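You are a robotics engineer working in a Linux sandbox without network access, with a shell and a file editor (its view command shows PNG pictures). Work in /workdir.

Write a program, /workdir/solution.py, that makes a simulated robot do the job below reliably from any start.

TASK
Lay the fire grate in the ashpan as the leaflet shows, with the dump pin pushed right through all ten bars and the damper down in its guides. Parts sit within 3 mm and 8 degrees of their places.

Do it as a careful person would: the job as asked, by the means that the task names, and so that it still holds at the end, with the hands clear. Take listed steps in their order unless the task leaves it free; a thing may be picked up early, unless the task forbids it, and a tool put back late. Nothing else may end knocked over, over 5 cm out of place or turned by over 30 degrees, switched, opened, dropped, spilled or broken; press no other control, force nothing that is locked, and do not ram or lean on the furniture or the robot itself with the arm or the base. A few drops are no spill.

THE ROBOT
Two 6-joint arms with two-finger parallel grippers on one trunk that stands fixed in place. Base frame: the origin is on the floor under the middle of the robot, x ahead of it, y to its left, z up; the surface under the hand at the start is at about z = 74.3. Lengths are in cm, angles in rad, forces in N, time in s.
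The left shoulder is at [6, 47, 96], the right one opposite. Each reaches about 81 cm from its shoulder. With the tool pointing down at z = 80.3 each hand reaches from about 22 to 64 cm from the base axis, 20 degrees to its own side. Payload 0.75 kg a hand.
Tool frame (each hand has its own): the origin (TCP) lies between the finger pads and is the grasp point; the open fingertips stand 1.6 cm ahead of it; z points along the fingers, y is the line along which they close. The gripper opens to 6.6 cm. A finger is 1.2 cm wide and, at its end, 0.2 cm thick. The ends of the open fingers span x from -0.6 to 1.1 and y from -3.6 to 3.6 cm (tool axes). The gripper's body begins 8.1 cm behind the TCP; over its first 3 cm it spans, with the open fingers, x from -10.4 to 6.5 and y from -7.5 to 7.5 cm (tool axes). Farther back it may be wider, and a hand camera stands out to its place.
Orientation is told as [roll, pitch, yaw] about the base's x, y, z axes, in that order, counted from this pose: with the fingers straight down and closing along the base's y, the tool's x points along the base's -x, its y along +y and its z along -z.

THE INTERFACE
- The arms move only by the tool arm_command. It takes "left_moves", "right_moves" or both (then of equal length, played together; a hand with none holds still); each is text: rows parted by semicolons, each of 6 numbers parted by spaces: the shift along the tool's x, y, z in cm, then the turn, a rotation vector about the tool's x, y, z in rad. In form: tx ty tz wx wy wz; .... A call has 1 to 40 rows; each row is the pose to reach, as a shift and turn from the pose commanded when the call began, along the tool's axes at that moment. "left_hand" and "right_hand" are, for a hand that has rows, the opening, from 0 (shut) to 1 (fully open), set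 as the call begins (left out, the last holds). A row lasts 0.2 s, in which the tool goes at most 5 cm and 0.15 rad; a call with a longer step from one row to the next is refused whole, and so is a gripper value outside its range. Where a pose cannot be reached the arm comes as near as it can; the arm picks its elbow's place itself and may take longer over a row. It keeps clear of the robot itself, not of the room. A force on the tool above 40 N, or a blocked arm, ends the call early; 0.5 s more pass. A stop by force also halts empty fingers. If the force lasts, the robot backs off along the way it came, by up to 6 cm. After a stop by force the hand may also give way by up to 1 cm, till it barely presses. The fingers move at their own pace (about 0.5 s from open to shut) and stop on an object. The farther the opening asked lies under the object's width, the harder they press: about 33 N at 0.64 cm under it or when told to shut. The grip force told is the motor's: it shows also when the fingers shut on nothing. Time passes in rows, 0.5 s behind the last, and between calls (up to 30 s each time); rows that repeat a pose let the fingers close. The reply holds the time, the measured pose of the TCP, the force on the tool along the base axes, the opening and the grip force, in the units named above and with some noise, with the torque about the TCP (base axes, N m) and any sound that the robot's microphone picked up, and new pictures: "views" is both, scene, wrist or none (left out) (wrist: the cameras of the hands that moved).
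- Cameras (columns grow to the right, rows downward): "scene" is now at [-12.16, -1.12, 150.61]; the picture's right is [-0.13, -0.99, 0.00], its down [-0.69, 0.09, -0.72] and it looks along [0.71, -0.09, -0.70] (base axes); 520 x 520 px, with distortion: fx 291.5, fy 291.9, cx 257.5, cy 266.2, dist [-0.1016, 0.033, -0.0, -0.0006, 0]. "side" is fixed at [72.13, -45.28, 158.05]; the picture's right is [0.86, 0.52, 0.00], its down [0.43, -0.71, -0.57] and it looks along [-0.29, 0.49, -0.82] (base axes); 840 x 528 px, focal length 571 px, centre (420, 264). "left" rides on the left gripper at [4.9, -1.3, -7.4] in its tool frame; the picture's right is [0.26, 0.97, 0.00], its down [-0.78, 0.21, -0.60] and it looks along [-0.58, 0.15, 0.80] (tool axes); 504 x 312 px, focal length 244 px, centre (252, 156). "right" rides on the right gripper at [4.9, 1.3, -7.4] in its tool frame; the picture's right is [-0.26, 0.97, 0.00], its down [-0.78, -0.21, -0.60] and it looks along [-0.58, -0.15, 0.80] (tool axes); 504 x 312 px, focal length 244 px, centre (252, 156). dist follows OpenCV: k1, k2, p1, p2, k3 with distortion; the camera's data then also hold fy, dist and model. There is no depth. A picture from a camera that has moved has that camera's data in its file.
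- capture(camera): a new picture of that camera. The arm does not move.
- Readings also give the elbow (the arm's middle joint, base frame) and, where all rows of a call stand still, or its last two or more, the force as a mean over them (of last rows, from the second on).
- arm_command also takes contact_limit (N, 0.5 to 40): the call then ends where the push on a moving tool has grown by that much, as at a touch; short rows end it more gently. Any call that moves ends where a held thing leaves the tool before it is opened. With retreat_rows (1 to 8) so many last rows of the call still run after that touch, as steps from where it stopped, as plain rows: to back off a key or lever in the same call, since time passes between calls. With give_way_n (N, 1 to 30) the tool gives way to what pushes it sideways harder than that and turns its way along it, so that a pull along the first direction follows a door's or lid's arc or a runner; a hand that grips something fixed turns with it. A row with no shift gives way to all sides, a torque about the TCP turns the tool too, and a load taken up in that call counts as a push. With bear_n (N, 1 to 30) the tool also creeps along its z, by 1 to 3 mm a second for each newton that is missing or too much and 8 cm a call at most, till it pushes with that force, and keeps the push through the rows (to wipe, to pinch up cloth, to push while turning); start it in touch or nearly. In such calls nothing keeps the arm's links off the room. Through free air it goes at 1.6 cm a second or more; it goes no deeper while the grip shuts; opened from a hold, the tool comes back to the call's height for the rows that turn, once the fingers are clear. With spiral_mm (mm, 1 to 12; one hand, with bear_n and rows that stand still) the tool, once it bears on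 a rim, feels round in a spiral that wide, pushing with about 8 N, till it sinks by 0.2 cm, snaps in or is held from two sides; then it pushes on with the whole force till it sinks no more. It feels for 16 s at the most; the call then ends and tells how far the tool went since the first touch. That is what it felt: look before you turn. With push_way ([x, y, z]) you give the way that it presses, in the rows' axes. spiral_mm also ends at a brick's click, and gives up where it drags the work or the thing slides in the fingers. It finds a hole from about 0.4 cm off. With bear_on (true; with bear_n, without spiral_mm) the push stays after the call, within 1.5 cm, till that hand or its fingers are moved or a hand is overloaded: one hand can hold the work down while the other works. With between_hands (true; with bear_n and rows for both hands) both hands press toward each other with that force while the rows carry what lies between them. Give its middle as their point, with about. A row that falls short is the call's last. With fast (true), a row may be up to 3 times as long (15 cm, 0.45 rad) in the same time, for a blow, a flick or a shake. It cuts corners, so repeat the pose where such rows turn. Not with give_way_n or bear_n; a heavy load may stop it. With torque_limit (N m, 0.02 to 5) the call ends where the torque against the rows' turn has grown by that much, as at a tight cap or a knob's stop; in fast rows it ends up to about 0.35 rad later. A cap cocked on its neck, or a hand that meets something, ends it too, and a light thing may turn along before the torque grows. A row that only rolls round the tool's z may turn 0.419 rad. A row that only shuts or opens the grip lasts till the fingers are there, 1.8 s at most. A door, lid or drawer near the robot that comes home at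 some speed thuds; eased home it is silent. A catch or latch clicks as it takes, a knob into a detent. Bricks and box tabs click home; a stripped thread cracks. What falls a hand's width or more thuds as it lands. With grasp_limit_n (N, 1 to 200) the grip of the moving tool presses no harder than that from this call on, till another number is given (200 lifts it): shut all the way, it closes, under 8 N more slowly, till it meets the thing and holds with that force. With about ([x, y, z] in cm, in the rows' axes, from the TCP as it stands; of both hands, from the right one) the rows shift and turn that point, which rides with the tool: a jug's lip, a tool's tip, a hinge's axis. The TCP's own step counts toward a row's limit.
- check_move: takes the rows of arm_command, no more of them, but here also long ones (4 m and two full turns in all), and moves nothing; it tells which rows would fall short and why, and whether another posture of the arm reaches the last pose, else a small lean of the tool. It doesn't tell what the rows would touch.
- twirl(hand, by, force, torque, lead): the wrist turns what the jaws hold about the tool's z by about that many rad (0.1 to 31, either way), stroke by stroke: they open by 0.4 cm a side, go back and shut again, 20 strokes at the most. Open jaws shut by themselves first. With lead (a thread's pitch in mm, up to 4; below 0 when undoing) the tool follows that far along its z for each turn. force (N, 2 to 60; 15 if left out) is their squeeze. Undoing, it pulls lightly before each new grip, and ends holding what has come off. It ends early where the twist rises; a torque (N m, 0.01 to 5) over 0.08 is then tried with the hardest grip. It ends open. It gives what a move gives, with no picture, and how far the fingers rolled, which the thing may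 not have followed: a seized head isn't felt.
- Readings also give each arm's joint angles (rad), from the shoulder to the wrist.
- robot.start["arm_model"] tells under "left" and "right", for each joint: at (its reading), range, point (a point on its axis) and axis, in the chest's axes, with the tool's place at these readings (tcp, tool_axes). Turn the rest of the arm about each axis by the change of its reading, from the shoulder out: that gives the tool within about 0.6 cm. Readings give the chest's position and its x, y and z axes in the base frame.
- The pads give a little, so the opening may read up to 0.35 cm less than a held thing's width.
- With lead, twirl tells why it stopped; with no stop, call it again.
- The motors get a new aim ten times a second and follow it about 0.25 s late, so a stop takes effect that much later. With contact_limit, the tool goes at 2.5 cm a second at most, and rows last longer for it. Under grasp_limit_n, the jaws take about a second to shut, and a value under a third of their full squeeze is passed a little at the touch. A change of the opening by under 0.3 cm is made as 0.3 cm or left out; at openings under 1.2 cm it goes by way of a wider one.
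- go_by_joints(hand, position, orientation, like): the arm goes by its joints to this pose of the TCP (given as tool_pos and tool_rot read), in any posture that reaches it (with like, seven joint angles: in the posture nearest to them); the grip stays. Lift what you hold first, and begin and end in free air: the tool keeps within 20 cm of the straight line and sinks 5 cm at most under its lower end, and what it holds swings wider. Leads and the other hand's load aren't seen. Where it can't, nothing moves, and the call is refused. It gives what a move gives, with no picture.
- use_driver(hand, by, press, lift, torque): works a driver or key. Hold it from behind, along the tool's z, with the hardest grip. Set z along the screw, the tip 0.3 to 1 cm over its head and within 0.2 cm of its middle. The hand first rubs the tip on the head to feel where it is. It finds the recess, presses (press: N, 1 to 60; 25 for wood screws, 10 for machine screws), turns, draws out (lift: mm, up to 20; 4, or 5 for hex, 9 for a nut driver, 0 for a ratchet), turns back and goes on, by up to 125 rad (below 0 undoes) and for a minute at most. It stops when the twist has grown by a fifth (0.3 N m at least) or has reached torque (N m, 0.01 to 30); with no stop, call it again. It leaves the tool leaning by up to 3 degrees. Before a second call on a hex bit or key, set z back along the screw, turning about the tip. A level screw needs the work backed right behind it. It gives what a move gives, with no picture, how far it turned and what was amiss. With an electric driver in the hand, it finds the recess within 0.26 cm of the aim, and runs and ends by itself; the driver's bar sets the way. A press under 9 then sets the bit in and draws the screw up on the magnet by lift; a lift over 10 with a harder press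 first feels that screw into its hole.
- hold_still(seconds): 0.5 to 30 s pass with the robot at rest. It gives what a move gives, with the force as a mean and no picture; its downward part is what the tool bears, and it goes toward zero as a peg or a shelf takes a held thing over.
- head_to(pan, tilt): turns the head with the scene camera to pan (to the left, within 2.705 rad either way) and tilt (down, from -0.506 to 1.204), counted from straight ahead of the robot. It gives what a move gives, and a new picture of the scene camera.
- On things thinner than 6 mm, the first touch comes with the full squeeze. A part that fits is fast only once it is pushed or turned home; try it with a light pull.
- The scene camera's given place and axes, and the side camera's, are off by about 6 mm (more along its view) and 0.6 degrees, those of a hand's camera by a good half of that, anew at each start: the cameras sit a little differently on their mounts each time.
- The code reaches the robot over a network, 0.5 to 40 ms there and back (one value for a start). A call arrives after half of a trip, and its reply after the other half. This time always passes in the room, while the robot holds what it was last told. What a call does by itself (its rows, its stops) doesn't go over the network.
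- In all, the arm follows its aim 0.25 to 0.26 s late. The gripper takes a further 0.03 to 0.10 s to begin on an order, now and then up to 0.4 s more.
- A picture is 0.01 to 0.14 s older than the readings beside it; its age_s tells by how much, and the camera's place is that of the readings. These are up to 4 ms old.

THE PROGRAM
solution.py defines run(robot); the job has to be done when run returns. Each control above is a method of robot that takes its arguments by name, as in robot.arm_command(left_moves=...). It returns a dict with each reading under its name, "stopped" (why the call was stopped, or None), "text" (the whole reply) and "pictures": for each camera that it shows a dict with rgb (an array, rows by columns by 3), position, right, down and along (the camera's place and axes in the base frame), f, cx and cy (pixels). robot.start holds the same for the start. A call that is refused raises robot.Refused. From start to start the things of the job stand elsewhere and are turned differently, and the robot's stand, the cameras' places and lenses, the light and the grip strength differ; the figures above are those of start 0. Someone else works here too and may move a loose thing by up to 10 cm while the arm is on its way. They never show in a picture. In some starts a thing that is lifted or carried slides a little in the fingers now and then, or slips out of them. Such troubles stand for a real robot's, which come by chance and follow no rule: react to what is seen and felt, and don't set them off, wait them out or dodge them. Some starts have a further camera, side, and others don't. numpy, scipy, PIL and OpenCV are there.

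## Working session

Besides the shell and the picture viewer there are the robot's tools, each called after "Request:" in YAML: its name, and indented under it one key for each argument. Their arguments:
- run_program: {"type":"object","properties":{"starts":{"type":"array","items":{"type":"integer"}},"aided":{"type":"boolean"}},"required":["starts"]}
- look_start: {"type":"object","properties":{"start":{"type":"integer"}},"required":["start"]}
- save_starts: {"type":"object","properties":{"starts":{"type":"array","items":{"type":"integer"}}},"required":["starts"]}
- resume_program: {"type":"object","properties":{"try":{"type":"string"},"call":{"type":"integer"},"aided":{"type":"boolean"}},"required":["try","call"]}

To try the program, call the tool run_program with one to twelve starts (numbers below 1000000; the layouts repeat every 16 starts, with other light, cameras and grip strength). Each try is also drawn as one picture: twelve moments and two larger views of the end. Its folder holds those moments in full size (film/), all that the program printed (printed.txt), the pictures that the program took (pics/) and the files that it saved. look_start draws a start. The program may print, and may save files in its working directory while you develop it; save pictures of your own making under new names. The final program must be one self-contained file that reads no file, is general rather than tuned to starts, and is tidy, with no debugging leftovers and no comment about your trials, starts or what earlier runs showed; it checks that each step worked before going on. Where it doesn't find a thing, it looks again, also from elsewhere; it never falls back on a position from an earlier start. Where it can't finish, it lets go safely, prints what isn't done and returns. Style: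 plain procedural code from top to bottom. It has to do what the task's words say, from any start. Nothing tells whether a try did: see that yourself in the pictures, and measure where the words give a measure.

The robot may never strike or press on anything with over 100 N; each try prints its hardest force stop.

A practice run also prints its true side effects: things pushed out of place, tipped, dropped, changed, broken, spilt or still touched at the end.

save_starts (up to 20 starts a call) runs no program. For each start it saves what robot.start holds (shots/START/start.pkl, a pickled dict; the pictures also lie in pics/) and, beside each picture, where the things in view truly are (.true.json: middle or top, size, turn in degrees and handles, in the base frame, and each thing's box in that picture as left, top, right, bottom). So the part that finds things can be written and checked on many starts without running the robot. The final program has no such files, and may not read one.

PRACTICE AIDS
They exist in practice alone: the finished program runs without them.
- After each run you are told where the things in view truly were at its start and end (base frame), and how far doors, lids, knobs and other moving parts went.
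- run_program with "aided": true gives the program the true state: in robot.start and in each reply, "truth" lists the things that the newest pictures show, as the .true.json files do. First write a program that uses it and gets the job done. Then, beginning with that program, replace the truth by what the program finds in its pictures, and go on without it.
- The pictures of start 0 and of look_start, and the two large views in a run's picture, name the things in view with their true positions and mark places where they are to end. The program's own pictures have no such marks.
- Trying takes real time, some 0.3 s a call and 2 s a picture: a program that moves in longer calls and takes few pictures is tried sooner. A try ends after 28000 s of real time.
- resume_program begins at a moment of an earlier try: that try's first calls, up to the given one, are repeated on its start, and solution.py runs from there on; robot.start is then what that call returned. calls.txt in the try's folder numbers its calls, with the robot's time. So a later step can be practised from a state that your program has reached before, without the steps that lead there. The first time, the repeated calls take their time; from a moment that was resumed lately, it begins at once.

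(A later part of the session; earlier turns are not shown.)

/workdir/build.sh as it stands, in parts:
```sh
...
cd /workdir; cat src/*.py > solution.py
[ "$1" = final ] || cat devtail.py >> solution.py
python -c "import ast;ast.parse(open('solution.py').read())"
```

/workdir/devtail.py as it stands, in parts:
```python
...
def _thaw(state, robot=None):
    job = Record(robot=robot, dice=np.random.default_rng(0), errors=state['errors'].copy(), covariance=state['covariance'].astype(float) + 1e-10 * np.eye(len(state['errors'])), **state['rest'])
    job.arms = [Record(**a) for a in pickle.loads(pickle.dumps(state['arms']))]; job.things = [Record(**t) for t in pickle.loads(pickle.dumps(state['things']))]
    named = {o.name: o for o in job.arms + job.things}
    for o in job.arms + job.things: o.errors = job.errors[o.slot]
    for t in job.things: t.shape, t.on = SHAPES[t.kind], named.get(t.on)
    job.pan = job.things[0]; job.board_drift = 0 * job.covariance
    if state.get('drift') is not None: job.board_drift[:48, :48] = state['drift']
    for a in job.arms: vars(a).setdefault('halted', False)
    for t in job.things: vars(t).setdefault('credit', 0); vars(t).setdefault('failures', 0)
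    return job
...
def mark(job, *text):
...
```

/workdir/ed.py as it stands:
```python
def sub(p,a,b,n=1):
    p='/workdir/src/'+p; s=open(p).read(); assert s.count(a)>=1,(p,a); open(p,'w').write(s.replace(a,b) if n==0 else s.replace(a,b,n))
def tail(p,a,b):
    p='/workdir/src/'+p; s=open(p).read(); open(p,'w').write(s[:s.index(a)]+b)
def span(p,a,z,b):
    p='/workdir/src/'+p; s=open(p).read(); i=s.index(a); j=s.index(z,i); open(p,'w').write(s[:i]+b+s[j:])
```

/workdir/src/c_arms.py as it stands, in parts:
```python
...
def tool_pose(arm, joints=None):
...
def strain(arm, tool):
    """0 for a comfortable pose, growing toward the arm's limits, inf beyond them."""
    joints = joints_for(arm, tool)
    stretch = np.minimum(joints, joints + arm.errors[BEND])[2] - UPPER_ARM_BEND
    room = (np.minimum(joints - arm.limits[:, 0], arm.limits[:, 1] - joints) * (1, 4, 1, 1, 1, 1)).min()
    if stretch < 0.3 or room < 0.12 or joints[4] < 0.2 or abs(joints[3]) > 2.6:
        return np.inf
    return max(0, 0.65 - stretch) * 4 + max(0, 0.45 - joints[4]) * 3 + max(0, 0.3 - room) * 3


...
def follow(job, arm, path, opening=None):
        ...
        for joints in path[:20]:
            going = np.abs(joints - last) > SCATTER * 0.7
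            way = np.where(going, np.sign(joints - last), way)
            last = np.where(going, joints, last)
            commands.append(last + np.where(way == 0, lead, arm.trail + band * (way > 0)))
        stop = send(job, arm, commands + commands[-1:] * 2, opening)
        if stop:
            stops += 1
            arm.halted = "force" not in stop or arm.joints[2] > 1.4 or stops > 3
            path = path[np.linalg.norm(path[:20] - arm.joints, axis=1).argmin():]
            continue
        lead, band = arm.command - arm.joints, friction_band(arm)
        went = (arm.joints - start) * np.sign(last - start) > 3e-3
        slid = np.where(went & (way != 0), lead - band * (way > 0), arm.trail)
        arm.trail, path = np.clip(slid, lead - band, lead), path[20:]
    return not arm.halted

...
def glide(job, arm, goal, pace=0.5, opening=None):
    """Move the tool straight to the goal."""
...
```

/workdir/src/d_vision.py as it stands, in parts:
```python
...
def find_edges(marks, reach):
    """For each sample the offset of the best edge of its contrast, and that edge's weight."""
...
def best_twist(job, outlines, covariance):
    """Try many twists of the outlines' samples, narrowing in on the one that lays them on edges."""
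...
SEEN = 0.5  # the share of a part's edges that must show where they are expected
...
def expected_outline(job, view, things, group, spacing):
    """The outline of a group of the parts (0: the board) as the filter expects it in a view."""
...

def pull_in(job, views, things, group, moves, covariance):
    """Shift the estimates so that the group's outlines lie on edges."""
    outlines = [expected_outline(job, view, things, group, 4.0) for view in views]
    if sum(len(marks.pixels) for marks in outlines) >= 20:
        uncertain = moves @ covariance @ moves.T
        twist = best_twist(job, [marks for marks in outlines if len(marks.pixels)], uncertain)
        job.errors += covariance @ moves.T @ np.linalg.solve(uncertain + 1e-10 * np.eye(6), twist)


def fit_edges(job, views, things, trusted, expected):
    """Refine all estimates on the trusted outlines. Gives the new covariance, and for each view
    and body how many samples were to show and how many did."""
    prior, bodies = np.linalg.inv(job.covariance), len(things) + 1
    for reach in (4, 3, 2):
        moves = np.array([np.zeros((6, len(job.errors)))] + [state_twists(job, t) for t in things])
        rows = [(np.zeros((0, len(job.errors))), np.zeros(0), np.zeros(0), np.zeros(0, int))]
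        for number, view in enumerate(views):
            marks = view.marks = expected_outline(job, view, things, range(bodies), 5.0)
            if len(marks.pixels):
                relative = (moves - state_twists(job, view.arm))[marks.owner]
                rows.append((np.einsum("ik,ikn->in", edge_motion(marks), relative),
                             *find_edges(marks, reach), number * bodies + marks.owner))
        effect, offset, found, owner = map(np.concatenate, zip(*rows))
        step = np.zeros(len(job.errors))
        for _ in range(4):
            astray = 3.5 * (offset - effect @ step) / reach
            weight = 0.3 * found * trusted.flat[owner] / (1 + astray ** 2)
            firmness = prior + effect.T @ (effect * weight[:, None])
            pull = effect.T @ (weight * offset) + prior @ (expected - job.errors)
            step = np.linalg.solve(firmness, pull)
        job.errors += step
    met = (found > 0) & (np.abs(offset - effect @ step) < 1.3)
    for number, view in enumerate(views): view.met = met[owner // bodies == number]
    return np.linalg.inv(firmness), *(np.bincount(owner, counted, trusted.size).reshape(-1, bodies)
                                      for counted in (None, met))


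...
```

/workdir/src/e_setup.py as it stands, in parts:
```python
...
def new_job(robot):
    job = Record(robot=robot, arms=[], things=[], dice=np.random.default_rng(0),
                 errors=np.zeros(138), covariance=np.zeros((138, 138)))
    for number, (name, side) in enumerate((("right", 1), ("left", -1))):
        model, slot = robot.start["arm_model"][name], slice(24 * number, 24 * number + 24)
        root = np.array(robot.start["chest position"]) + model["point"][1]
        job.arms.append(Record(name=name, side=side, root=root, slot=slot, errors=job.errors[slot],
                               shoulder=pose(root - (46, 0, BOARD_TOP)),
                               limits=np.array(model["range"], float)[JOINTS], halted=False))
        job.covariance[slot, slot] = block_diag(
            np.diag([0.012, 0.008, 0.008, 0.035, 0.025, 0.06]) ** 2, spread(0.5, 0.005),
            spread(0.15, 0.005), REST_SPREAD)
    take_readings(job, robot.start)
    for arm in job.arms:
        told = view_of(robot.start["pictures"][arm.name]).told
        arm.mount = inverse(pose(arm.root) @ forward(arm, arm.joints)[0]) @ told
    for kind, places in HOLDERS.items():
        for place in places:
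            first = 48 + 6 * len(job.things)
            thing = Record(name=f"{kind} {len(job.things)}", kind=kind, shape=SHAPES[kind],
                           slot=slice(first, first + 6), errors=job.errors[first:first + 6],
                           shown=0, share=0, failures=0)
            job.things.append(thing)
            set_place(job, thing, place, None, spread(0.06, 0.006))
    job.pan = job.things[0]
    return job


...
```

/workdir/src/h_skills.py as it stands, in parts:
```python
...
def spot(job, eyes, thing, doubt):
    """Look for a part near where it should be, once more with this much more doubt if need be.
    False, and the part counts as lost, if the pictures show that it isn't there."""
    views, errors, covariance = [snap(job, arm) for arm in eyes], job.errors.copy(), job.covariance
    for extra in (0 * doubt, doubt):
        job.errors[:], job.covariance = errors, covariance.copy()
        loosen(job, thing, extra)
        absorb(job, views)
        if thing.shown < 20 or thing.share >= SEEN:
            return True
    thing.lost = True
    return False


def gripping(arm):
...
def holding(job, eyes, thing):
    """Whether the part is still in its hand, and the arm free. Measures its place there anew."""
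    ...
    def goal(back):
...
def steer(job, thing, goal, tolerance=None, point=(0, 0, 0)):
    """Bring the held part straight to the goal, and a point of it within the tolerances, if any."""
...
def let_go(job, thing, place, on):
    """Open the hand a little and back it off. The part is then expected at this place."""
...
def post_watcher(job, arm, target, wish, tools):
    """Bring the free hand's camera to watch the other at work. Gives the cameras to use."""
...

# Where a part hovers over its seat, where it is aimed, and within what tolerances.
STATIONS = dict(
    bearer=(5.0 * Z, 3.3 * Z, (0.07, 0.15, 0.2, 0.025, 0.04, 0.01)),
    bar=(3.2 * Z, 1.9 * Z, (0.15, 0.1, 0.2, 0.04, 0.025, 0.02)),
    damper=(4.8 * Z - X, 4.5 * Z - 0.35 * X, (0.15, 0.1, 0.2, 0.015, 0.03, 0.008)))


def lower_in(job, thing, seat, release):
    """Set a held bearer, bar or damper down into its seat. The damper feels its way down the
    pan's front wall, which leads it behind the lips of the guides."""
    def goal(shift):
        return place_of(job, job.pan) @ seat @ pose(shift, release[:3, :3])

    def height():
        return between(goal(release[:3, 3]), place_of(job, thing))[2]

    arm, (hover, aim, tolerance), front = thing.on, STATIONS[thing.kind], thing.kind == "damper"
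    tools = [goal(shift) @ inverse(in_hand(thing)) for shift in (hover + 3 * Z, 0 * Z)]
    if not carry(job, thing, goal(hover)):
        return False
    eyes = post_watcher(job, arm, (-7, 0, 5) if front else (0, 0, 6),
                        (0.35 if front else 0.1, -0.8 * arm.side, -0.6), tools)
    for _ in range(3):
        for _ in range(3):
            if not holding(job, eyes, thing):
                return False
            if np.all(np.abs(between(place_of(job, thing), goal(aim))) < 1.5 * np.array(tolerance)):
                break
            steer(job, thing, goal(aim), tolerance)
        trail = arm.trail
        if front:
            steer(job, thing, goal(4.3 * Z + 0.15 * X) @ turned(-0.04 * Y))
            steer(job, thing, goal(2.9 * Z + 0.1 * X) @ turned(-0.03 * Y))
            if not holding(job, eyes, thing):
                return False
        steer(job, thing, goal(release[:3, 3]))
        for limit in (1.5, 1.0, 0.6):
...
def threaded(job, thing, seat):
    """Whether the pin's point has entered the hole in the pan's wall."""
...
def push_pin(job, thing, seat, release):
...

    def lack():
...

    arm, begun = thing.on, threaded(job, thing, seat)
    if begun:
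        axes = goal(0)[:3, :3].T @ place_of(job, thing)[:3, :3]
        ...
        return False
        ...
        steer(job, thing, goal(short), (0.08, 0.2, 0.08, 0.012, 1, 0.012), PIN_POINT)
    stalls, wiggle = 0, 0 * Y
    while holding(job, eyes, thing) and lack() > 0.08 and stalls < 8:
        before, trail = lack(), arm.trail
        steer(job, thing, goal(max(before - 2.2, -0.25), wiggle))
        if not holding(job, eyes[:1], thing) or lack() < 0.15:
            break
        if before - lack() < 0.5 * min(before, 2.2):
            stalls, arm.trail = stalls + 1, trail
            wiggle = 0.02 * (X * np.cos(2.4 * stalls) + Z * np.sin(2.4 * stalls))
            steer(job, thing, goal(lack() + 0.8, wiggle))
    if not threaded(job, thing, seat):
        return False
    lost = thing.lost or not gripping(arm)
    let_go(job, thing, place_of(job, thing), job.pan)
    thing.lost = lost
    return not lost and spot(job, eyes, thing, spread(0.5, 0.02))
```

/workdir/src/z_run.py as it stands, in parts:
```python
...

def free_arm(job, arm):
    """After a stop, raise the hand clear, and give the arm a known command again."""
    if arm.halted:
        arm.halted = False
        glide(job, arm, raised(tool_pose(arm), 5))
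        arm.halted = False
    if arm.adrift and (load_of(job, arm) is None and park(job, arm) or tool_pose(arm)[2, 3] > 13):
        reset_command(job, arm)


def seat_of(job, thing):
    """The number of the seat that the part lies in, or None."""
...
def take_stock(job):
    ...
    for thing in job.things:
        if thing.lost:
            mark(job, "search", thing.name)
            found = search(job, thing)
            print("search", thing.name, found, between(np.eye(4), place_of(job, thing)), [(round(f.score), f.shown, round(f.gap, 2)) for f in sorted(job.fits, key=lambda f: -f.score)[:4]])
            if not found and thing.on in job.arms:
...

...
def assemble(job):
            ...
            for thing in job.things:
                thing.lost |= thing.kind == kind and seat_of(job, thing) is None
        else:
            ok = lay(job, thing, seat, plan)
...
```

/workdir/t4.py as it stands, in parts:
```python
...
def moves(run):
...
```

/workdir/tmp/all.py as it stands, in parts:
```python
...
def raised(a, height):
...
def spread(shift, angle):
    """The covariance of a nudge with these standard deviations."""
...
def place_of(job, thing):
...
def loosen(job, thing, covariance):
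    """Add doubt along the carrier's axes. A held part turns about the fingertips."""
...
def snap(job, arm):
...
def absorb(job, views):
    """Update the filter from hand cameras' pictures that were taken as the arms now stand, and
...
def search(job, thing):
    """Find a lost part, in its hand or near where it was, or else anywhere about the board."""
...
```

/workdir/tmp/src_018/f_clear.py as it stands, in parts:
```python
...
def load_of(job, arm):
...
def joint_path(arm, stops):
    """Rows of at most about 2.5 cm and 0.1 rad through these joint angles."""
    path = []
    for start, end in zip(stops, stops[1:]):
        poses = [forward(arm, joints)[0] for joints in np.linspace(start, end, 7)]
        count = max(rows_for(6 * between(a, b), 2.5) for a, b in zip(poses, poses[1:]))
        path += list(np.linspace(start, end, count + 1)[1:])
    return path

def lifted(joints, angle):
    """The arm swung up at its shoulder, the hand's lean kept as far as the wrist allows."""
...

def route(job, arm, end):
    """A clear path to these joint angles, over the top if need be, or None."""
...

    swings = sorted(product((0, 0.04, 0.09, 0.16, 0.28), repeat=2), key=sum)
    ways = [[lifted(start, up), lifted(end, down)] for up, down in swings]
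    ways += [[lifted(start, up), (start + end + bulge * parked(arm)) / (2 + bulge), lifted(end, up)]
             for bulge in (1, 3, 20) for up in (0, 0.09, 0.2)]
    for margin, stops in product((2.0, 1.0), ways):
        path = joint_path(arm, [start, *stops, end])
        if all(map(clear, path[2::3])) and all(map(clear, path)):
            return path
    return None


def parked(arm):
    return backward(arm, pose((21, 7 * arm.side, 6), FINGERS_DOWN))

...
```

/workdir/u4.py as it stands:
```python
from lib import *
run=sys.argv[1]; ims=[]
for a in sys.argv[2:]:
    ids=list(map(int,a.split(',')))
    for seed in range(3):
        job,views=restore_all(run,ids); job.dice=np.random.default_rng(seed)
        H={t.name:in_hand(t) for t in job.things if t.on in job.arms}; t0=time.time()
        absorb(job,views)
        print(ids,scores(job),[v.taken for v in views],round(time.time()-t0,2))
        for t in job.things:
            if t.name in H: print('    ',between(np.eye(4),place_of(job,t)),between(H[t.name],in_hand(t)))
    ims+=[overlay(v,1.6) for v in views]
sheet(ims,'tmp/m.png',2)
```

View /workdir/tmp/m.png

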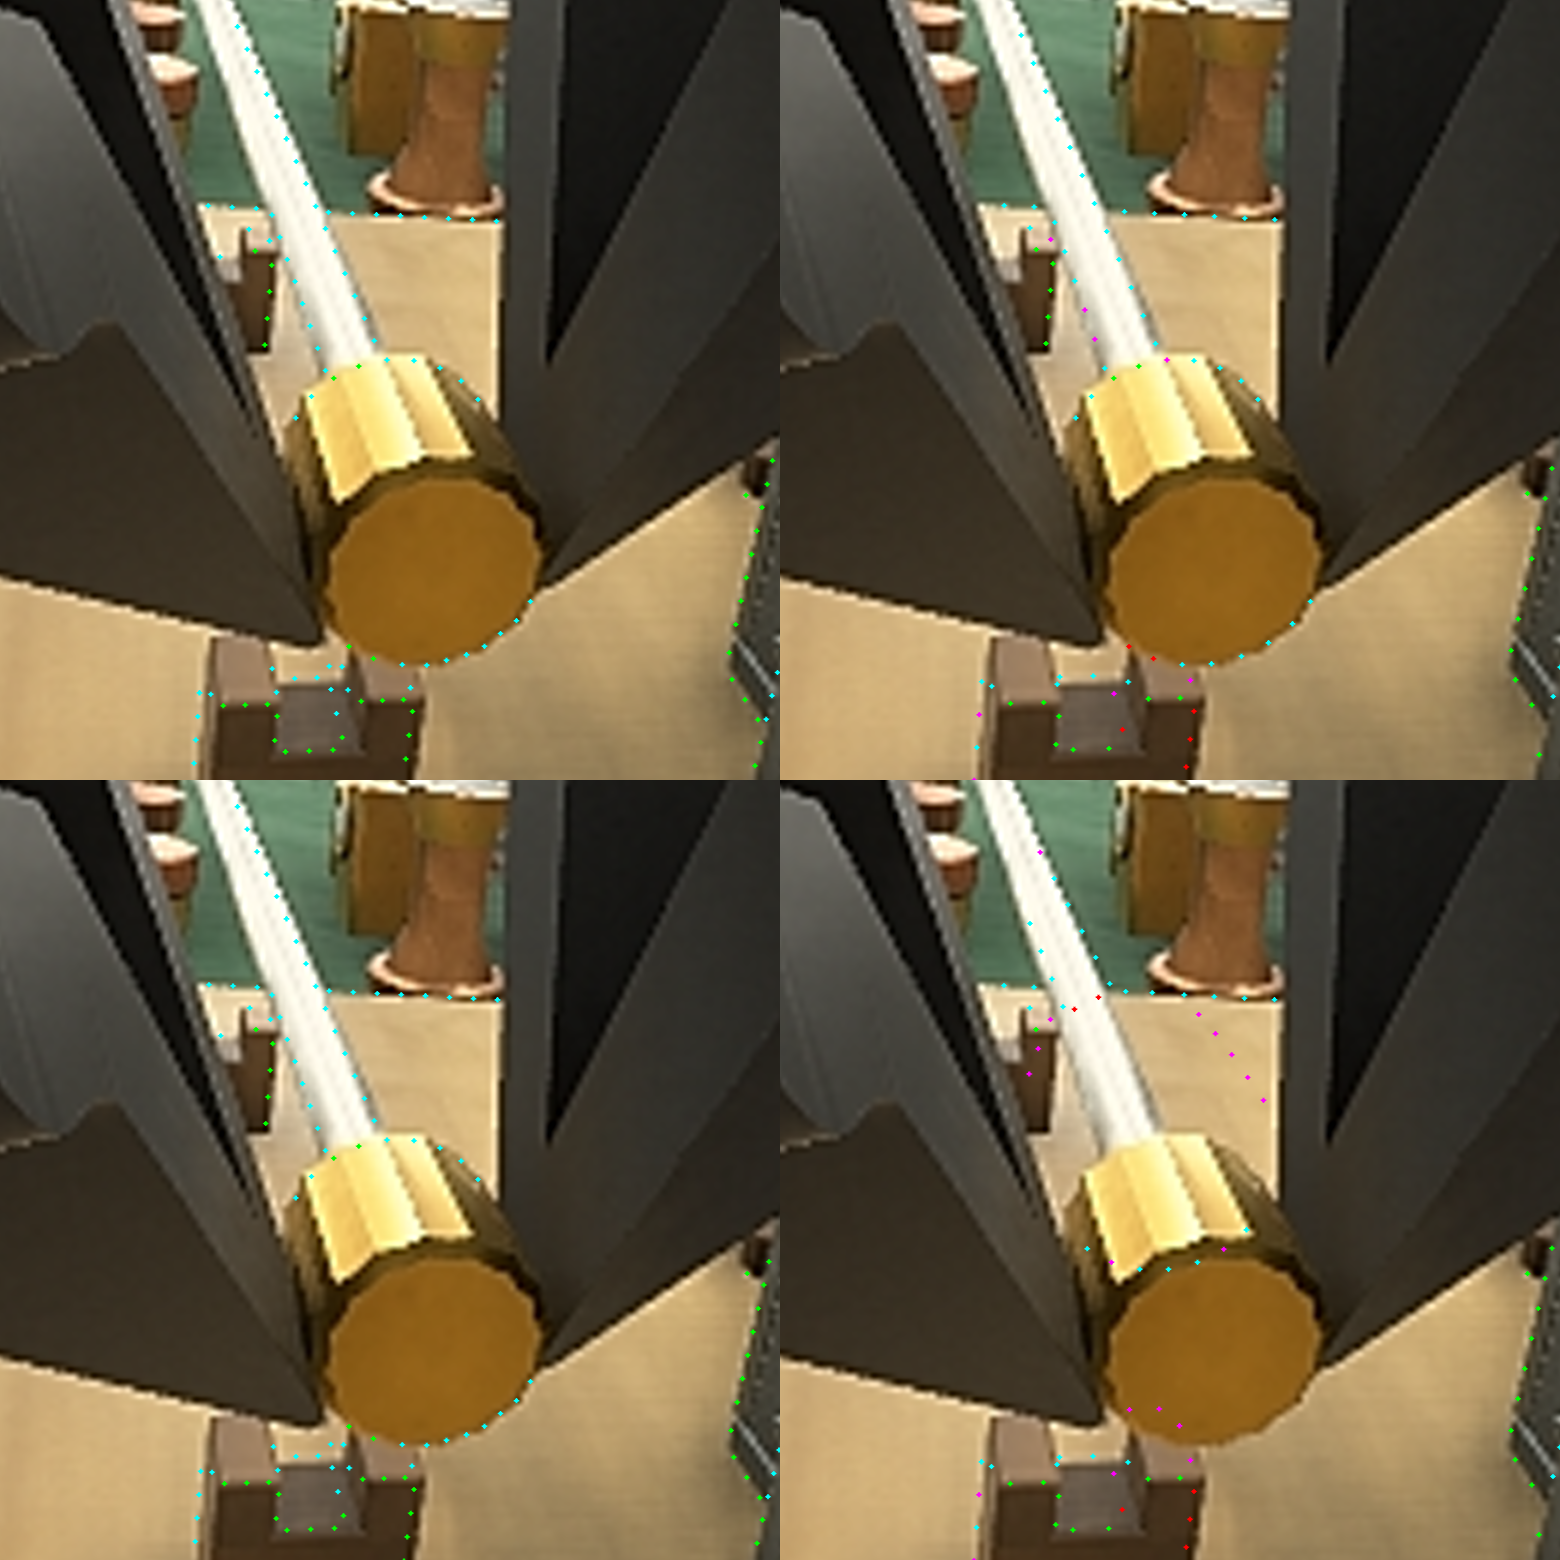

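```bash
cd /workdir && python - <<'E'
from ed import *
f='d_vision.py'
span(f,'def pull_in(','def fit_edges','''def pull_in(job, views, things, group, moves, covariance):
    """Shift the estimates so that the group's outlines lie on edges. A far shift is taken only
    if the outlines then lie clearly better than after a near one."""
    def outlines():
        found = [expected_outline(job, view, things, group, 4.0) for view in views]
        return [marks for marks in found if len(marks.pixels)]

    def agreement(twist):
        job.errors[:] = start + gain @ twist
        edges = [find_edges(marks, 2) for marks in outlines()]
        met = sum(np.sum((found > 0) & (np.abs(offset) < 1.3)) for offset, found in edges)
        return met / (5 + sum(len(found) for _, found in edges))

    start, expected = job.errors.copy(), outlines()
    if sum(len(marks.pixels) for marks in expected) < 20:
        return
    uncertain = moves @ covariance @ moves.T + 1e-10 * np.eye(6)
    gain = covariance @ moves.T @ np.linalg.inv(uncertain)
    twist, motion = best_twist(job, expected, uncertain), np.vstack(list(map(edge_motion, expected)))
    if np.mean((motion @ twist) ** 2) > 4:
        near = best_twist(job, expected, np.linalg.inv(np.linalg.inv(uncertain)
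                                                       + 4 * motion.T @ motion / len(motion)))
        if agreement(twist) < agreement(near) + 0.06:
            twist = near
    job.errors[:] = start + gain @ twist


''')
sub('h_skills.py','''    for extra in (0 * doubt, doubt):
''','''    for extra, needed in ((0 * doubt, SEEN), (doubt, SEEN + 0.1)):
''')
sub('h_skills.py','thing.shown < 20 or thing.share >= SEEN:','thing.shown < 20 or thing.share >= needed:')
E
python u4.py 018_start0 99 100,101;python u4.py 018_start1 99 100,101; python u4.py 018_start4 574 575 573 572
```

```text
[99] 0:76/120 1:80/153 2:70/20 3:97/68 4:95/66 [np.True_] 0.27
     [ 12.364 -14.244   4.735  -0.027   0.026  -0.007] [ 0.027 -0.002 -0.062  0.009  0.01   0.   ]
[99] 0:76/120 1:80/153 2:70/20 3:97/68 4:95/66 [np.True_] 0.26
     [ 12.364 -14.244   4.735  -0.027   0.026  -0.007] [ 0.027 -0.002 -0.062  0.009  0.01   0.   ]
[99] 0:76/120 1:80/153 2:70/20 3:97/68 4:95/66 [np.True_] 0.26
     [ 12.364 -14.245   4.734  -0.027   0.026  -0.007] [ 0.027 -0.002 -0.062  0.009  0.01   0.   ]
[100, 101] 0:90/410 1:60/223 2:87/303 13:84/63 [np.True_, np.True_] 0.59
     [-4.054  0.221  9.484  0.009 -0.004 -0.001] [-0.083  0.004 -0.064 -0.    -0.006 -0.002]
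[100, 101] 0:90/410 1:64/221 2:87/303 13:84/63 [np.True_, np.True_] 0.6
     [-4.052  0.229  9.466  0.013 -0.004 -0.   ] [-0.083  0.003 -0.044 -0.001 -0.011 -0.003]
[100, 101] 0:90/410 1:64/221 2:87/303 13:84/63 [np.True_, np.True_] 0.58
     [-4.052  0.229  9.467  0.013 -0.004 -0.   ] [-0.083  0.003 -0.045 -0.001 -0.011 -0.003]
[99] 0:85/97 2:73/167 8:95/67 9:100/49 [np.True_] 0.29
     [12.413 13.646  5.349  0.012  0.011 -0.003] [ 0.038  0.006 -0.063 -0.009  0.004 -0.   ]
[99] 0:85/97 2:74/166 8:95/67 9:100/49 [np.True_] 0.28
     [12.413 13.648  5.345  0.013  0.011 -0.003] [ 0.04   0.006 -0.06  -0.009  0.005 -0.   ]
[99] 0:85/97 2:73/167 8:95/67 9:100/49 [np.True_] 0.27
     [12.413 13.647  5.347  0.013  0.011 -0.003] [ 0.039  0.006 -0.061 -0.009  0.005 -0.   ]
[100, 101] 0:90/424 1:80/297 2:61/226 [np.True_, np.True_] 0.56
     [-3.846  0.03   9.521 -0.022 -0.     0.008] [-0.044  0.013 -0.114 -0.    -0.02  -0.004]
[100, 101] 0:90/423 1:81/298 2:68/227 [np.True_, np.True_] 0.52
     [-3.846  0.058  9.467 -0.012 -0.001  0.009] [-0.006  0.015 -0.07  -0.001 -0.009 -0.004]
[100, 101] 0:90/424 1:80/297 2:65/229 [np.True_, np.True_] 0.52
     [-3.846  0.02   9.579 -0.031 -0.     0.008] [-0.071  0.012 -0.167  0.    -0.028 -0.004]
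[574] 0:82/210 3:80/20 8:86/36 9:100/48 10:98/57 11:100/59 12:100/46 13:86/38 [np.True_] 0.31
     [-12.667  13.304   5.664   0.014  -0.002   0.004] [-0.048 -0.021 -0.202  0.002 -0.015  0.001]
[574] 0:82/210 3:80/20 8:86/36 9:100/48 10:98/57 11:100/59 12:100/46 13:86/38 [np.True_] 0.28
     [-12.667  13.304   5.664   0.014  -0.002   0.004] [-0.047 -0.021 -0.202  0.002 -0.015  0.001]
[574] 0:82/210 3:80/20 8:86/36 9:100/48 10:98/57 11:100/59 12:100/46 13:86/38 [np.True_] 0.28
     [-12.667  13.304   5.663   0.014  -0.002   0.004] [-0.047 -0.021 -0.202  0.002 -0.015  0.001]
[575] 0:82/211 3:90/20 8:86/36 9:100/48 10:98/57 11:100/59 12:100/46 13:83/43 [np.True_] 0.28
     [-12.932  13.321   6.167   0.067   0.011   0.032] [-0.338  0.104 -0.674 -0.015 -0.074 -0.004]
[575] 0:82/211 3:90/20 8:86/36 9:100/48 10:98/57 11:100/59 12:100/46 13:83/43 [np.True_] 0.28
     [-12.932  13.322   6.165   0.067   0.011   0.032] [-0.338  0.105 -0.673 -0.015 -0.074 -0.004]
[575] 0:82/211 3:90/20 8:86/36 9:100/48 10:98/57 11:100/59 12:100/46 13:92/38 [np.True_] 0.28
     [-12.717  13.298   5.767   0.024  -0.001   0.009] [-0.096  0.001 -0.304  0.    -0.026 -0.   ]
[573] 0:96/162 1:94/37 13:90/44 [np.True_] 0.46
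[573] 0:93/161 1:94/37 8:75/20 13:93/43 [np.True_] 0.27
[573] 0:96/162 1:94/37 13:90/44 [np.True_] 0.43
[572] 0:92/171 1:95/41 3:85/21 8:85/34 9:100/40 10:100/32 11:96/27 13:91/37 [np.True_] 0.29
[572] 0:88/177 1:95/41 3:85/21 8:85/34 9:100/40 10:100/32 11:96/27 13:91/37 [np.True_] 0.28
[572] 0:89/177 1:95/41 3:85/21 8:85/34 9:100/40 10:100/32 11:96/27 13:91/37 [np.True_] 0.28
```

```bash
cd /workdir && python - <<'E'
from ed import *
f='f_clear.py'
span(f,'    swings = sorted(product(','def parked','''    swings = sorted(product((0, 0.04, 0.09, 0.16, 0.28), repeat=2), key=sum)
    for first, margin in product(departures(start, end), (2.0, 1.0)):
        ways = [[lifted(first[-1], up), lifted(end, down)] for up, down in swings]
        ways += [[lifted(first[-1], up), (start + end + bulge * parked(arm)) / (2 + bulge),
                  lifted(end, up)] for bulge in (1, 3, 20) for up in (0, 0.09, 0.2)]
        for stops in ways:
            path = joint_path(arm, [*first, *stops, end])
            if all(map(clear, path[2::3])) and all(map(clear, path)):
                return path
    return None


''')
sub(f,'def route(job, arm, end):','''def departures(start, end):
    """The ways to set out. In a stretched arm the friction of shoulder and elbow, turning against
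    each other, reads as the force limit. So it had better swing up first and bend after."""
    bend = min(end[2], 0.9) - start[2]
    if bend < 0.05:
        return [[start]]
    up = lifted(start, 0.6 * bend)
    return [[start, up, up + bend * np.array([0, 0.05, 1, 0, -np.cos(up[3]), 0])], [start]]


def route(job, arm, end):''')
sub(f,'''        for start, end in zip(stops, stops[1:]):
''' if False else '''        path += list(np.linspace(start, end, count + 1)[1:])
''','''        path += list(np.linspace(start, end, count + 1)[1:]) if (start != end).any() else []
''')
f='c_arms.py'
sub(f,'stops > 3','stops > 8')
sub(f,'max(0, 0.65 - stretch) * 4','max(0, 0.72 - stretch) * 6')
f='h_skills.py'
sub(f,'''# Where a part hovers over its seat, where it is aimed, and within what tolerances.
STATIONS = dict(
    bearer=(5.0 * Z, 3.3 * Z, (0.07, 0.15, 0.2, 0.025, 0.04, 0.01)),
    bar=(3.2 * Z, 1.9 * Z, (0.15, 0.1, 0.2, 0.04, 0.025, 0.02)),
    damper=(4.8 * Z - X, 4.5 * Z - 0.35 * X, (0.15, 0.1, 0.2, 0.015, 0.03, 0.008)))
''','''# Where a part hovers over its seat, where it is aimed, within what tolerances, and how far from
# the front the other hand watches.
STATIONS = dict(
    bearer=(5.0 * Z, 3.3 * Z, (0.07, 0.15, 0.2, 0.025, 0.04, 0.01), 0.55),
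    bar=(3.2 * Z, 1.9 * Z, (0.15, 0.1, 0.2, 0.04, 0.025, 0.02), 0.1),
    damper=(4.8 * Z - X, 4.5 * Z - 0.35 * X, (0.15, 0.1, 0.2, 0.015, 0.03, 0.008), 0.35))
''')
sub(f,'''    arm, (hover, aim, tolerance), front = thing.on, STATIONS[thing.kind], thing.kind == "damper"
''','''    arm, (hover, aim, tolerance, ahead) = thing.on, STATIONS[thing.kind]
''')
sub(f,'''    eyes = post_watcher(job, arm, (-7, 0, 5) if front else (0, 0, 6),
                        (0.35 if front else 0.1, -0.8 * arm.side, -0.6), tools)
''','''    eyes = post_watcher(job, arm, (seat[0, 3], 0, 5.5), (ahead, -0.8 * arm.side, -0.6), tools)
''')
sub(f,'        if front:\n','        if thing.kind == "damper":\n')
span(f,'    stalls, wiggle = 0, 0 * Y','    if not threaded(job, thing, seat):','''    stalls, wiggle = 0, 0 * Y
    while watched(eyes) and lack() > 0.08 and stalls < 8:
        before, trail = lack(), arm.trail
        steer(job, thing, goal(max(before - 2.2, -0.25), wiggle))
        if lack() < 0.15:
            break
        if before - lack() < 0.5 * min(before, 2.2):
            stalls, arm.trail = stalls + 1, trail
            wiggle = 0.02 * (X * np.cos(2.4 * stalls) + Z * np.sin(2.4 * stalls))
            steer(job, thing, goal(lack() + 0.8, wiggle))
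''')
sub(f,'watched(eyes)','watched()')
sub(f,'''    arm, begun = thing.on, threaded(job, thing, seat)
''','''    def watched():
        if not threaded(job, thing, seat):
            return holding(job, eyes, thing)
        absorb(job, [snap(job, eye) for eye in eyes])
        return gripping(arm) and not arm.halted

    arm, begun = thing.on, threaded(job, thing, seat)
''')
tail(f,'    lost = thing.lost or not gripping(arm)','''    let_go(job, thing, place_of(job, thing), job.pan)
    loosen(job, thing, spread(0.4 * Y, 0))
    return spot(job, eyes, thing, spread(Y, 0.02))


''')
f='z_run.py'
span(f,'def free_arm(','    if arm.adrift','''def free_arm(job, arm):
    """Raise a hand clear that was stopped or still holds a part, and know its command again."""
    if arm.halted or load_of(job, arm) and tool_pose(arm)[2, 3] < 14:
        arm.halted = False
        glide(job, arm, raised(tool_pose(arm), 5))
        arm.halted = False
''')
sub(f,'''        if thing.lost:
            mark(job, "search", thing.name)
            found = search(job, thing)
''','''        if thing.lost and not thing.missing:
            mark(job, "search", thing.name)
            found = search(job, thing)
            thing.missing = not found and thing.on not in job.arms
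''')
sub(f,'''                thing.lost |= thing.kind == kind and seat_of(job, thing) is None
''','''                if thing.kind == kind and seat_of(job, thing) is None:
                    thing.lost, thing.missing = True, False
''')
sub(f,'round(f.gap, 2))','round(float(f.gap), 2))')
sub('e_setup.py','shown=0, share=0, failures=0)','shown=0, share=0, failures=0, missing=False)')
s=open('devtail.py').read()
s=s.replace("vars(t).setdefault('failures', 0)","vars(t).setdefault('failures', 0); vars(t).setdefault('missing', False)")
open('devtail.py','w').write(s)
E
rm -rf runs/018_start*/pics runs/00[3-4]*/pics runs/01[0-6]*/pics; ./build.sh
```

```text
(no output)
```

Request:
run_program:
  starts: [1,2]
  aided: true

```text
start 1: the program ran to its end; ended at 1163 s after 901 calls; force stops 22, the hardest at 40 N; side effects: grate pin is still touched; picture: runs/019_start1/film.png
truly, at the start (base frame, cm): notched bearer middle [58.5, 13.5, 77.4], turned -90.0 degrees; notched bearer middle [58.5, -13.5, 77.4], turned -90.0 degrees; fire bar middle [46.0, 12.8, 76.7], turned -90.0 degrees; fire bar middle [46.0, 15.7, 76.7], turned -90.0 degrees; fire bar middle [46.0, 18.6, 76.7], turned -90.0 degrees; fire bar middle [46.0, 21.5, 76.7], turned -90.0 degrees; fire bar middle [46.0, 24.4, 76.7], turned -90.0 degrees; fire bar middle [46.0, -12.8, 76.7], turned -90.0 degrees; fire bar middle [46.0, -15.7, 76.7], turned -90.0 degrees; fire bar middle [46.0, -18.6, 76.7], turned -90.0 degrees; fire bar middle [46.0, -21.5, 76.7], turned -90.0 degrees; fire bar middle [46.0, -24.4, 76.7], turned -90.0 degrees; damper middle [30.8, -11.3, 76.0], turned 93.0 degrees; dump pin middle [33.4, 13.5, 77.2], turned 0.0 degrees; safety valve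 middle [40.5, 31.5, 76.9], turned -90.0 degrees; grease cup middle [32.5, 31.5, 75.8], turned -90.0 degrees
truly, at the end (base frame, cm): notched bearer middle [42.8, 0.9, 79.6], turned -85.0 degrees; notched bearer middle [50.8, 1.6, 79.6], turned -85.0 degrees; fire bar middle [46.7, 2.1, 81.3], turned -85.0 degrees; fire bar middle [46.6, 3.7, 81.3], turned -85.0 degrees; fire bar middle [46.4, 5.4, 81.3], turned -85.0 degrees; fire bar middle [46.3, 7.0, 81.3], turned -85.0 degrees; fire bar middle [46.1, 8.7, 81.3], turned -85.0 degrees; fire bar middle [46.9, 0.4, 81.3], turned -85.0 degrees; fire bar middle [47.0, -1.2, 81.3], turned -85.0 degrees; fire bar middle [47.1, -2.9, 81.3], turned -85.0 degrees; fire bar middle [47.3, -4.6, 81.3], turned -85.0 degrees; fire bar middle [47.4, -6.2, 81.3], turned -85.0 degrees; damper middle [30.8, -11.2, 76.0], turned 94.0 degrees; dump pin middle [46.9, 0.3, 81.3], turned -180.0 degrees; ashpan middle [46.4, 1.2, 79.0], turned -85.0 degrees; grate kit board middle [46.1, 0.3, 75.9], turned -90.0 degrees
right 0:0.87/853 1:0.93/241 2:0.82/96 3:0.91/277 4:0.88/271 5:0.94/218 6:0.82/239 7:0.99/139 8:0.88/17 9:1.00/17 10:0.96/24 11:1.00/40 12:0.73/41 13:0.94/78 14:0.07/215
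left 0:0.87/889 1:0.75/114 2:0.90/329 3:0.86/7 4:1.00/10 5:0.96/24 6:0.97/36 7:0.65/40 8:0.93/275 9:0.93/315 10:0.85/291 11:0.91/170 12:0.97/115 13:0.92/180 14:0.00/0
search damper 14 True [-16.157 -11.336   0.858  -0.575  -0.023  -3.038] [(240, 1006, -0.06), (214, 1001, -0.02), (160, 953, -0.57), (145, 957, -0.58)]
bearer 1 True 2.4 rr [-0.03 -0.04  0.02]
bearer 2 True 2.5 ll [0.02 0.02 0.01]
bar 3 True 2.1 rr [ 0.01  0.03 -0.  ]
bar 4 True 2.1 rr [0.01 0.05 0.01]
bar 5 True 1.8 rr [-0.02  0.02 -0.02]
bar 6 True 1.8 rr [-0.03  0.02  0.01]
bar 7 True 2.1 rr [-0.07  0.01 -0.02]
bar 8 True 3.6 ll [0.06 0.03 0.01]
bar 9 True 2.5 ll [-0.02 -0.01  0.01]
bar 10 True 2.2 ll [-0.   -0.01  0.01]
bar 11 True 1.9 ll [-0.03  0.01 -0.  ]
bar 12 True 2.2 ll [-0.02  0.01 -0.  ]
pin 13 False 0.5 rr [ 0.2  -0.28 -0.1 ]
pin 13 False 0.4 rr [-0.08 -0.82  0.2 ]
pin 13 False 0.4 rr [-0.01 -1.16  0.18]
pin 13 False 0.4 rr [-0.03 -1.48  0.18]
pin 13 False 0.4 rr [ 0.21 -0.53  0.39]
pin 13 False 0.4 rr [-0.01 -1.01  0.18]
pin 13 False 0.4 rr [-0.08 -0.84  0.22]
Traceback (most recent call last):
  File "solution.py", line 2120, in run
    _run(_wrap(robot))
    ~~~~^^^^^^^^^^^^^^
  File "solution.py", line 2004, in run
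    assemble(job)
    ~~~~~~~~^^^^^
  File "solution.py", line 1993, in assemble
    ok = lay(job, thing, seat, plan)
  File "solution.py", line 1962, in lay
    return put_in(job, thing, seat, plan.put.release) and seat_of(job, thing) is not None
           ~~~~~~^^^^^^^^^^^^^^^^^^^^^^^^^^^^^^^^^^^^
  File "solution.py", line 1815, in push_pin
    let_go(job, thing, place_of(job, thing), job.pan)
    ~~~~~~^^^^^^^^^^^^^^^^^^^^^^^^^^^^^^^^^^^^^^^^^^^
  File "solution.py", line 1655, in let_go
    set_opening(job, arm, max(arm.opening + 0.2 + RELEASE_SPARE, 1.3))
    ~~~~~~~~~~~^^^^^^^^^^^^^^^^^^^^^^^^^^^^^^^^^^^^^^^^^^^^^^^^^^^^^^^
  File "solution.py", line 2092, in _set_opening
    ok = _so(job, arm, o, *a, **k)
  File "solution.py", line 450, in set_opening
    if not send(job, arm, [arm.command] * 4, opening):
           ~~~~^^^^^^^^^^^^^^^^^^^^^^^^^^^^^^^^^^^^^^
  File "solution.py", line 363, in send
    reply = job.robot.arm_command(**order)
  File "solution.py", line 2067, in call
    if _D.n > _D.limit: raise SystemExit
                        ^^^^^^^^^^^^^^^^
SystemExit

start 2: the program ran to its end; ended at 1152 s after 901 calls; force stops 0; side effects: grate pin is still touched; picture: runs/019_start2/film.png
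truly, at the start (base frame, cm): notched bearer middle [58.5, 8.5, 77.4], turned -90.0 degrees; notched bearer middle [58.5, -18.5, 77.4], turned -90.0 degrees; fire bar middle [46.0, 7.8, 76.7], turned -90.0 degrees; fire bar middle [46.0, 10.7, 76.7], turned -90.0 degrees; fire bar middle [46.0, 13.6, 76.7], turned -90.0 degrees; fire bar middle [46.0, 16.5, 76.7], turned -90.0 degrees; fire bar middle [46.0, 19.4, 76.7], turned -90.0 degrees; fire bar middle [46.0, -17.8, 76.7], turned -90.0 degrees; fire bar middle [46.0, -20.7, 76.7], turned -90.0 degrees; fire bar middle [46.0, -23.6, 76.7], turned -90.0 degrees; fire bar middle [46.0, -26.5, 76.7], turned -90.0 degrees; fire bar middle [46.0, -29.4, 76.7], turned -90.0 degrees; damper middle [27.9, -19.4, 75.7], turned -40.0 degrees; dump pin middle [33.4, 8.5, 77.2], turned 0.0 degrees; ashpan middle [45.6, -5.0, 79.0], turned -90.0 degrees; grate kit board middle [46.0, -5.0, 75.9], turned -90.0 degrees
truly, at the end (base frame, cm): notched bearer middle [42.5, -4.4, 79.6], turned -87.0 degrees; notched bearer middle [50.4, -4.0, 79.6], turned -87.0 degrees; fire bar middle [46.5, -3.4, 81.3], turned -87.0 degrees; fire bar middle [46.4, -1.7, 81.3], turned -87.0 degrees; fire bar middle [46.3, 0.0, 81.3], turned -87.0 degrees; fire bar middle [46.1, 3.3, 81.3], turned -87.0 degrees; fire bar middle [46.2, 1.6, 81.3], turned -87.0 degrees; fire bar middle [46.5, -5.0, 81.3], turned -87.0 degrees; fire bar middle [46.6, -6.7, 81.3], turned -87.0 degrees; fire bar middle [46.7, -8.3, 81.3], turned -87.0 degrees; fire bar middle [46.8, -10.0, 81.3], turned -87.0 degrees; fire bar middle [46.8, -11.6, 81.3], turned -87.0 degrees; damper middle [27.9, -19.4, 75.7], turned -40.0 degrees; dump pin middle [46.5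, -4.1, 81.2], turned 3.0 degrees; ashpan middle [46.1, -4.2, 79.0], turned -87.0 degrees; grate kit board middle [46.1, -4.8, 75.9], turned -90.0 degrees
.00/12 5:0.96/24 6:1.00/50 7:0.64/55 8:0.85/266 9:0.86/270 10:0.80/292 11:0.86/184 12:0.93/111 13:0.92/197 14:0.00/0
search damper 14 True [-18.979 -14.434   0.792   0.453  -2.185   1.346] [(276, 647, 0.09), (275, 647, 0.09), (211, 647, 0.44), (211, 647, 0.44)]
bearer 1 True 1.2 rr [-0.03 -0.01  0.03]
bearer 2 True 3.1 ll [-0.03  0.04  0.  ]
bar 3 True 1.4 rr [-0.03  0.02  0.02]
bar 4 True 1.8 rr [-0.03 -0.01 -0.03]
bar 5 True 1.6 rr [-0.03  0.03  0.  ]
bar 6 True 1.5 rr [ 0.01 -0.02 -0.03]
bar 7 True 2.0 rr [0.03 0.01 0.03]
bar 8 True 5.6 ll [-0.03 -0.02  0.01]
bar 9 True 3.3 ll [-0.06  0.02 -0.01]
bar 10 True 3.2 ll [ 0.01 -0.03  0.02]
bar 11 False 2.3 ll 
search bar 11 True [-0.126 21.46   1.157 -0.011  0.002  0.004] [(215, 672, -0.06), (214, 672, -0.06), (214, 672, -0.06), (214, 672, -0.06)]
bar 12 True 2.3 ll [-0.01  0.01  0.01]
bar 11 True 2.4 ll [-0.02  0.    0.01]
pin 13 False 0.5 rr [ 0.24 -0.2  -0.01]
pin 13 False 0.4 rr [ 0.09 -0.51  0.24]
pin 13 False 0.4 rr [-0.07 -0.97  0.26]
pin 13 False 0.4 rr [ 0.11 -1.05  0.28]
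pin 13 False 0.4 rr [ 0.06 -0.49  0.23]
pin 13 False 0.4 rr [-0.14 -0.79  0.26]
pin 13 False 0.4 rr [-0.05 -0.97  0.26]
pin 13 False 0.4 rr [-0.06 -1.01  0.29]
Traceback (most recent call last):
  File "solution.py", line 2120, in run
    _run(_wrap(robot))
    ~~~~^^^^^^^^^^^^^^
  File "solution.py", line 2004, in run
    assemble(job)
    ~~~~~~~~^^^^^
  File "solution.py", line 1993, in assemble
    ok = lay(job, thing, seat, plan)
  File "solution.py", line 1962, in lay
    return put_in(job, thing, seat, plan.put.release) and seat_of(job, thing) is not None
           ~~~~~~^^^^^^^^^^^^^^^^^^^^^^^^^^^^^^^^^^^^
  File "solution.py", line 1806, in push_pin
    steer(job, thing, goal(max(before - 2.2, -0.25), wiggle))
    ~~~~~^^^^^^^^^^^^^^^^^^^^^^^^^^^^^^^^^^^^^^^^^^^^^^^^^^^^
  File "solution.py", line 1648, in steer
    if glide(job, arm, goal @ inverse(held)) and tolerance is not None:
       ~~~~~^^^^^^^^^^^^^^^^^^^^^^^^^^^^^^^^
  File "solution.py", line 415, in glide
    return follow(job, arm, path, opening)
  File "solution.py", line 2086, in _follow
    ok = _fo(job, arm, path, *a, **k); r = _D.last
  File "solution.py", line 391, in follow
    stop = send(job, arm, commands + commands[-1:] * 2, opening)
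  File "solution.py", line 363, in send
    reply = job.robot.arm_command(**order)
  File "solution.py", line 2067, in call
    if _D.n > _D.limit: raise SystemExit
                        ^^^^^^^^^^^^^^^^
SystemExit
```

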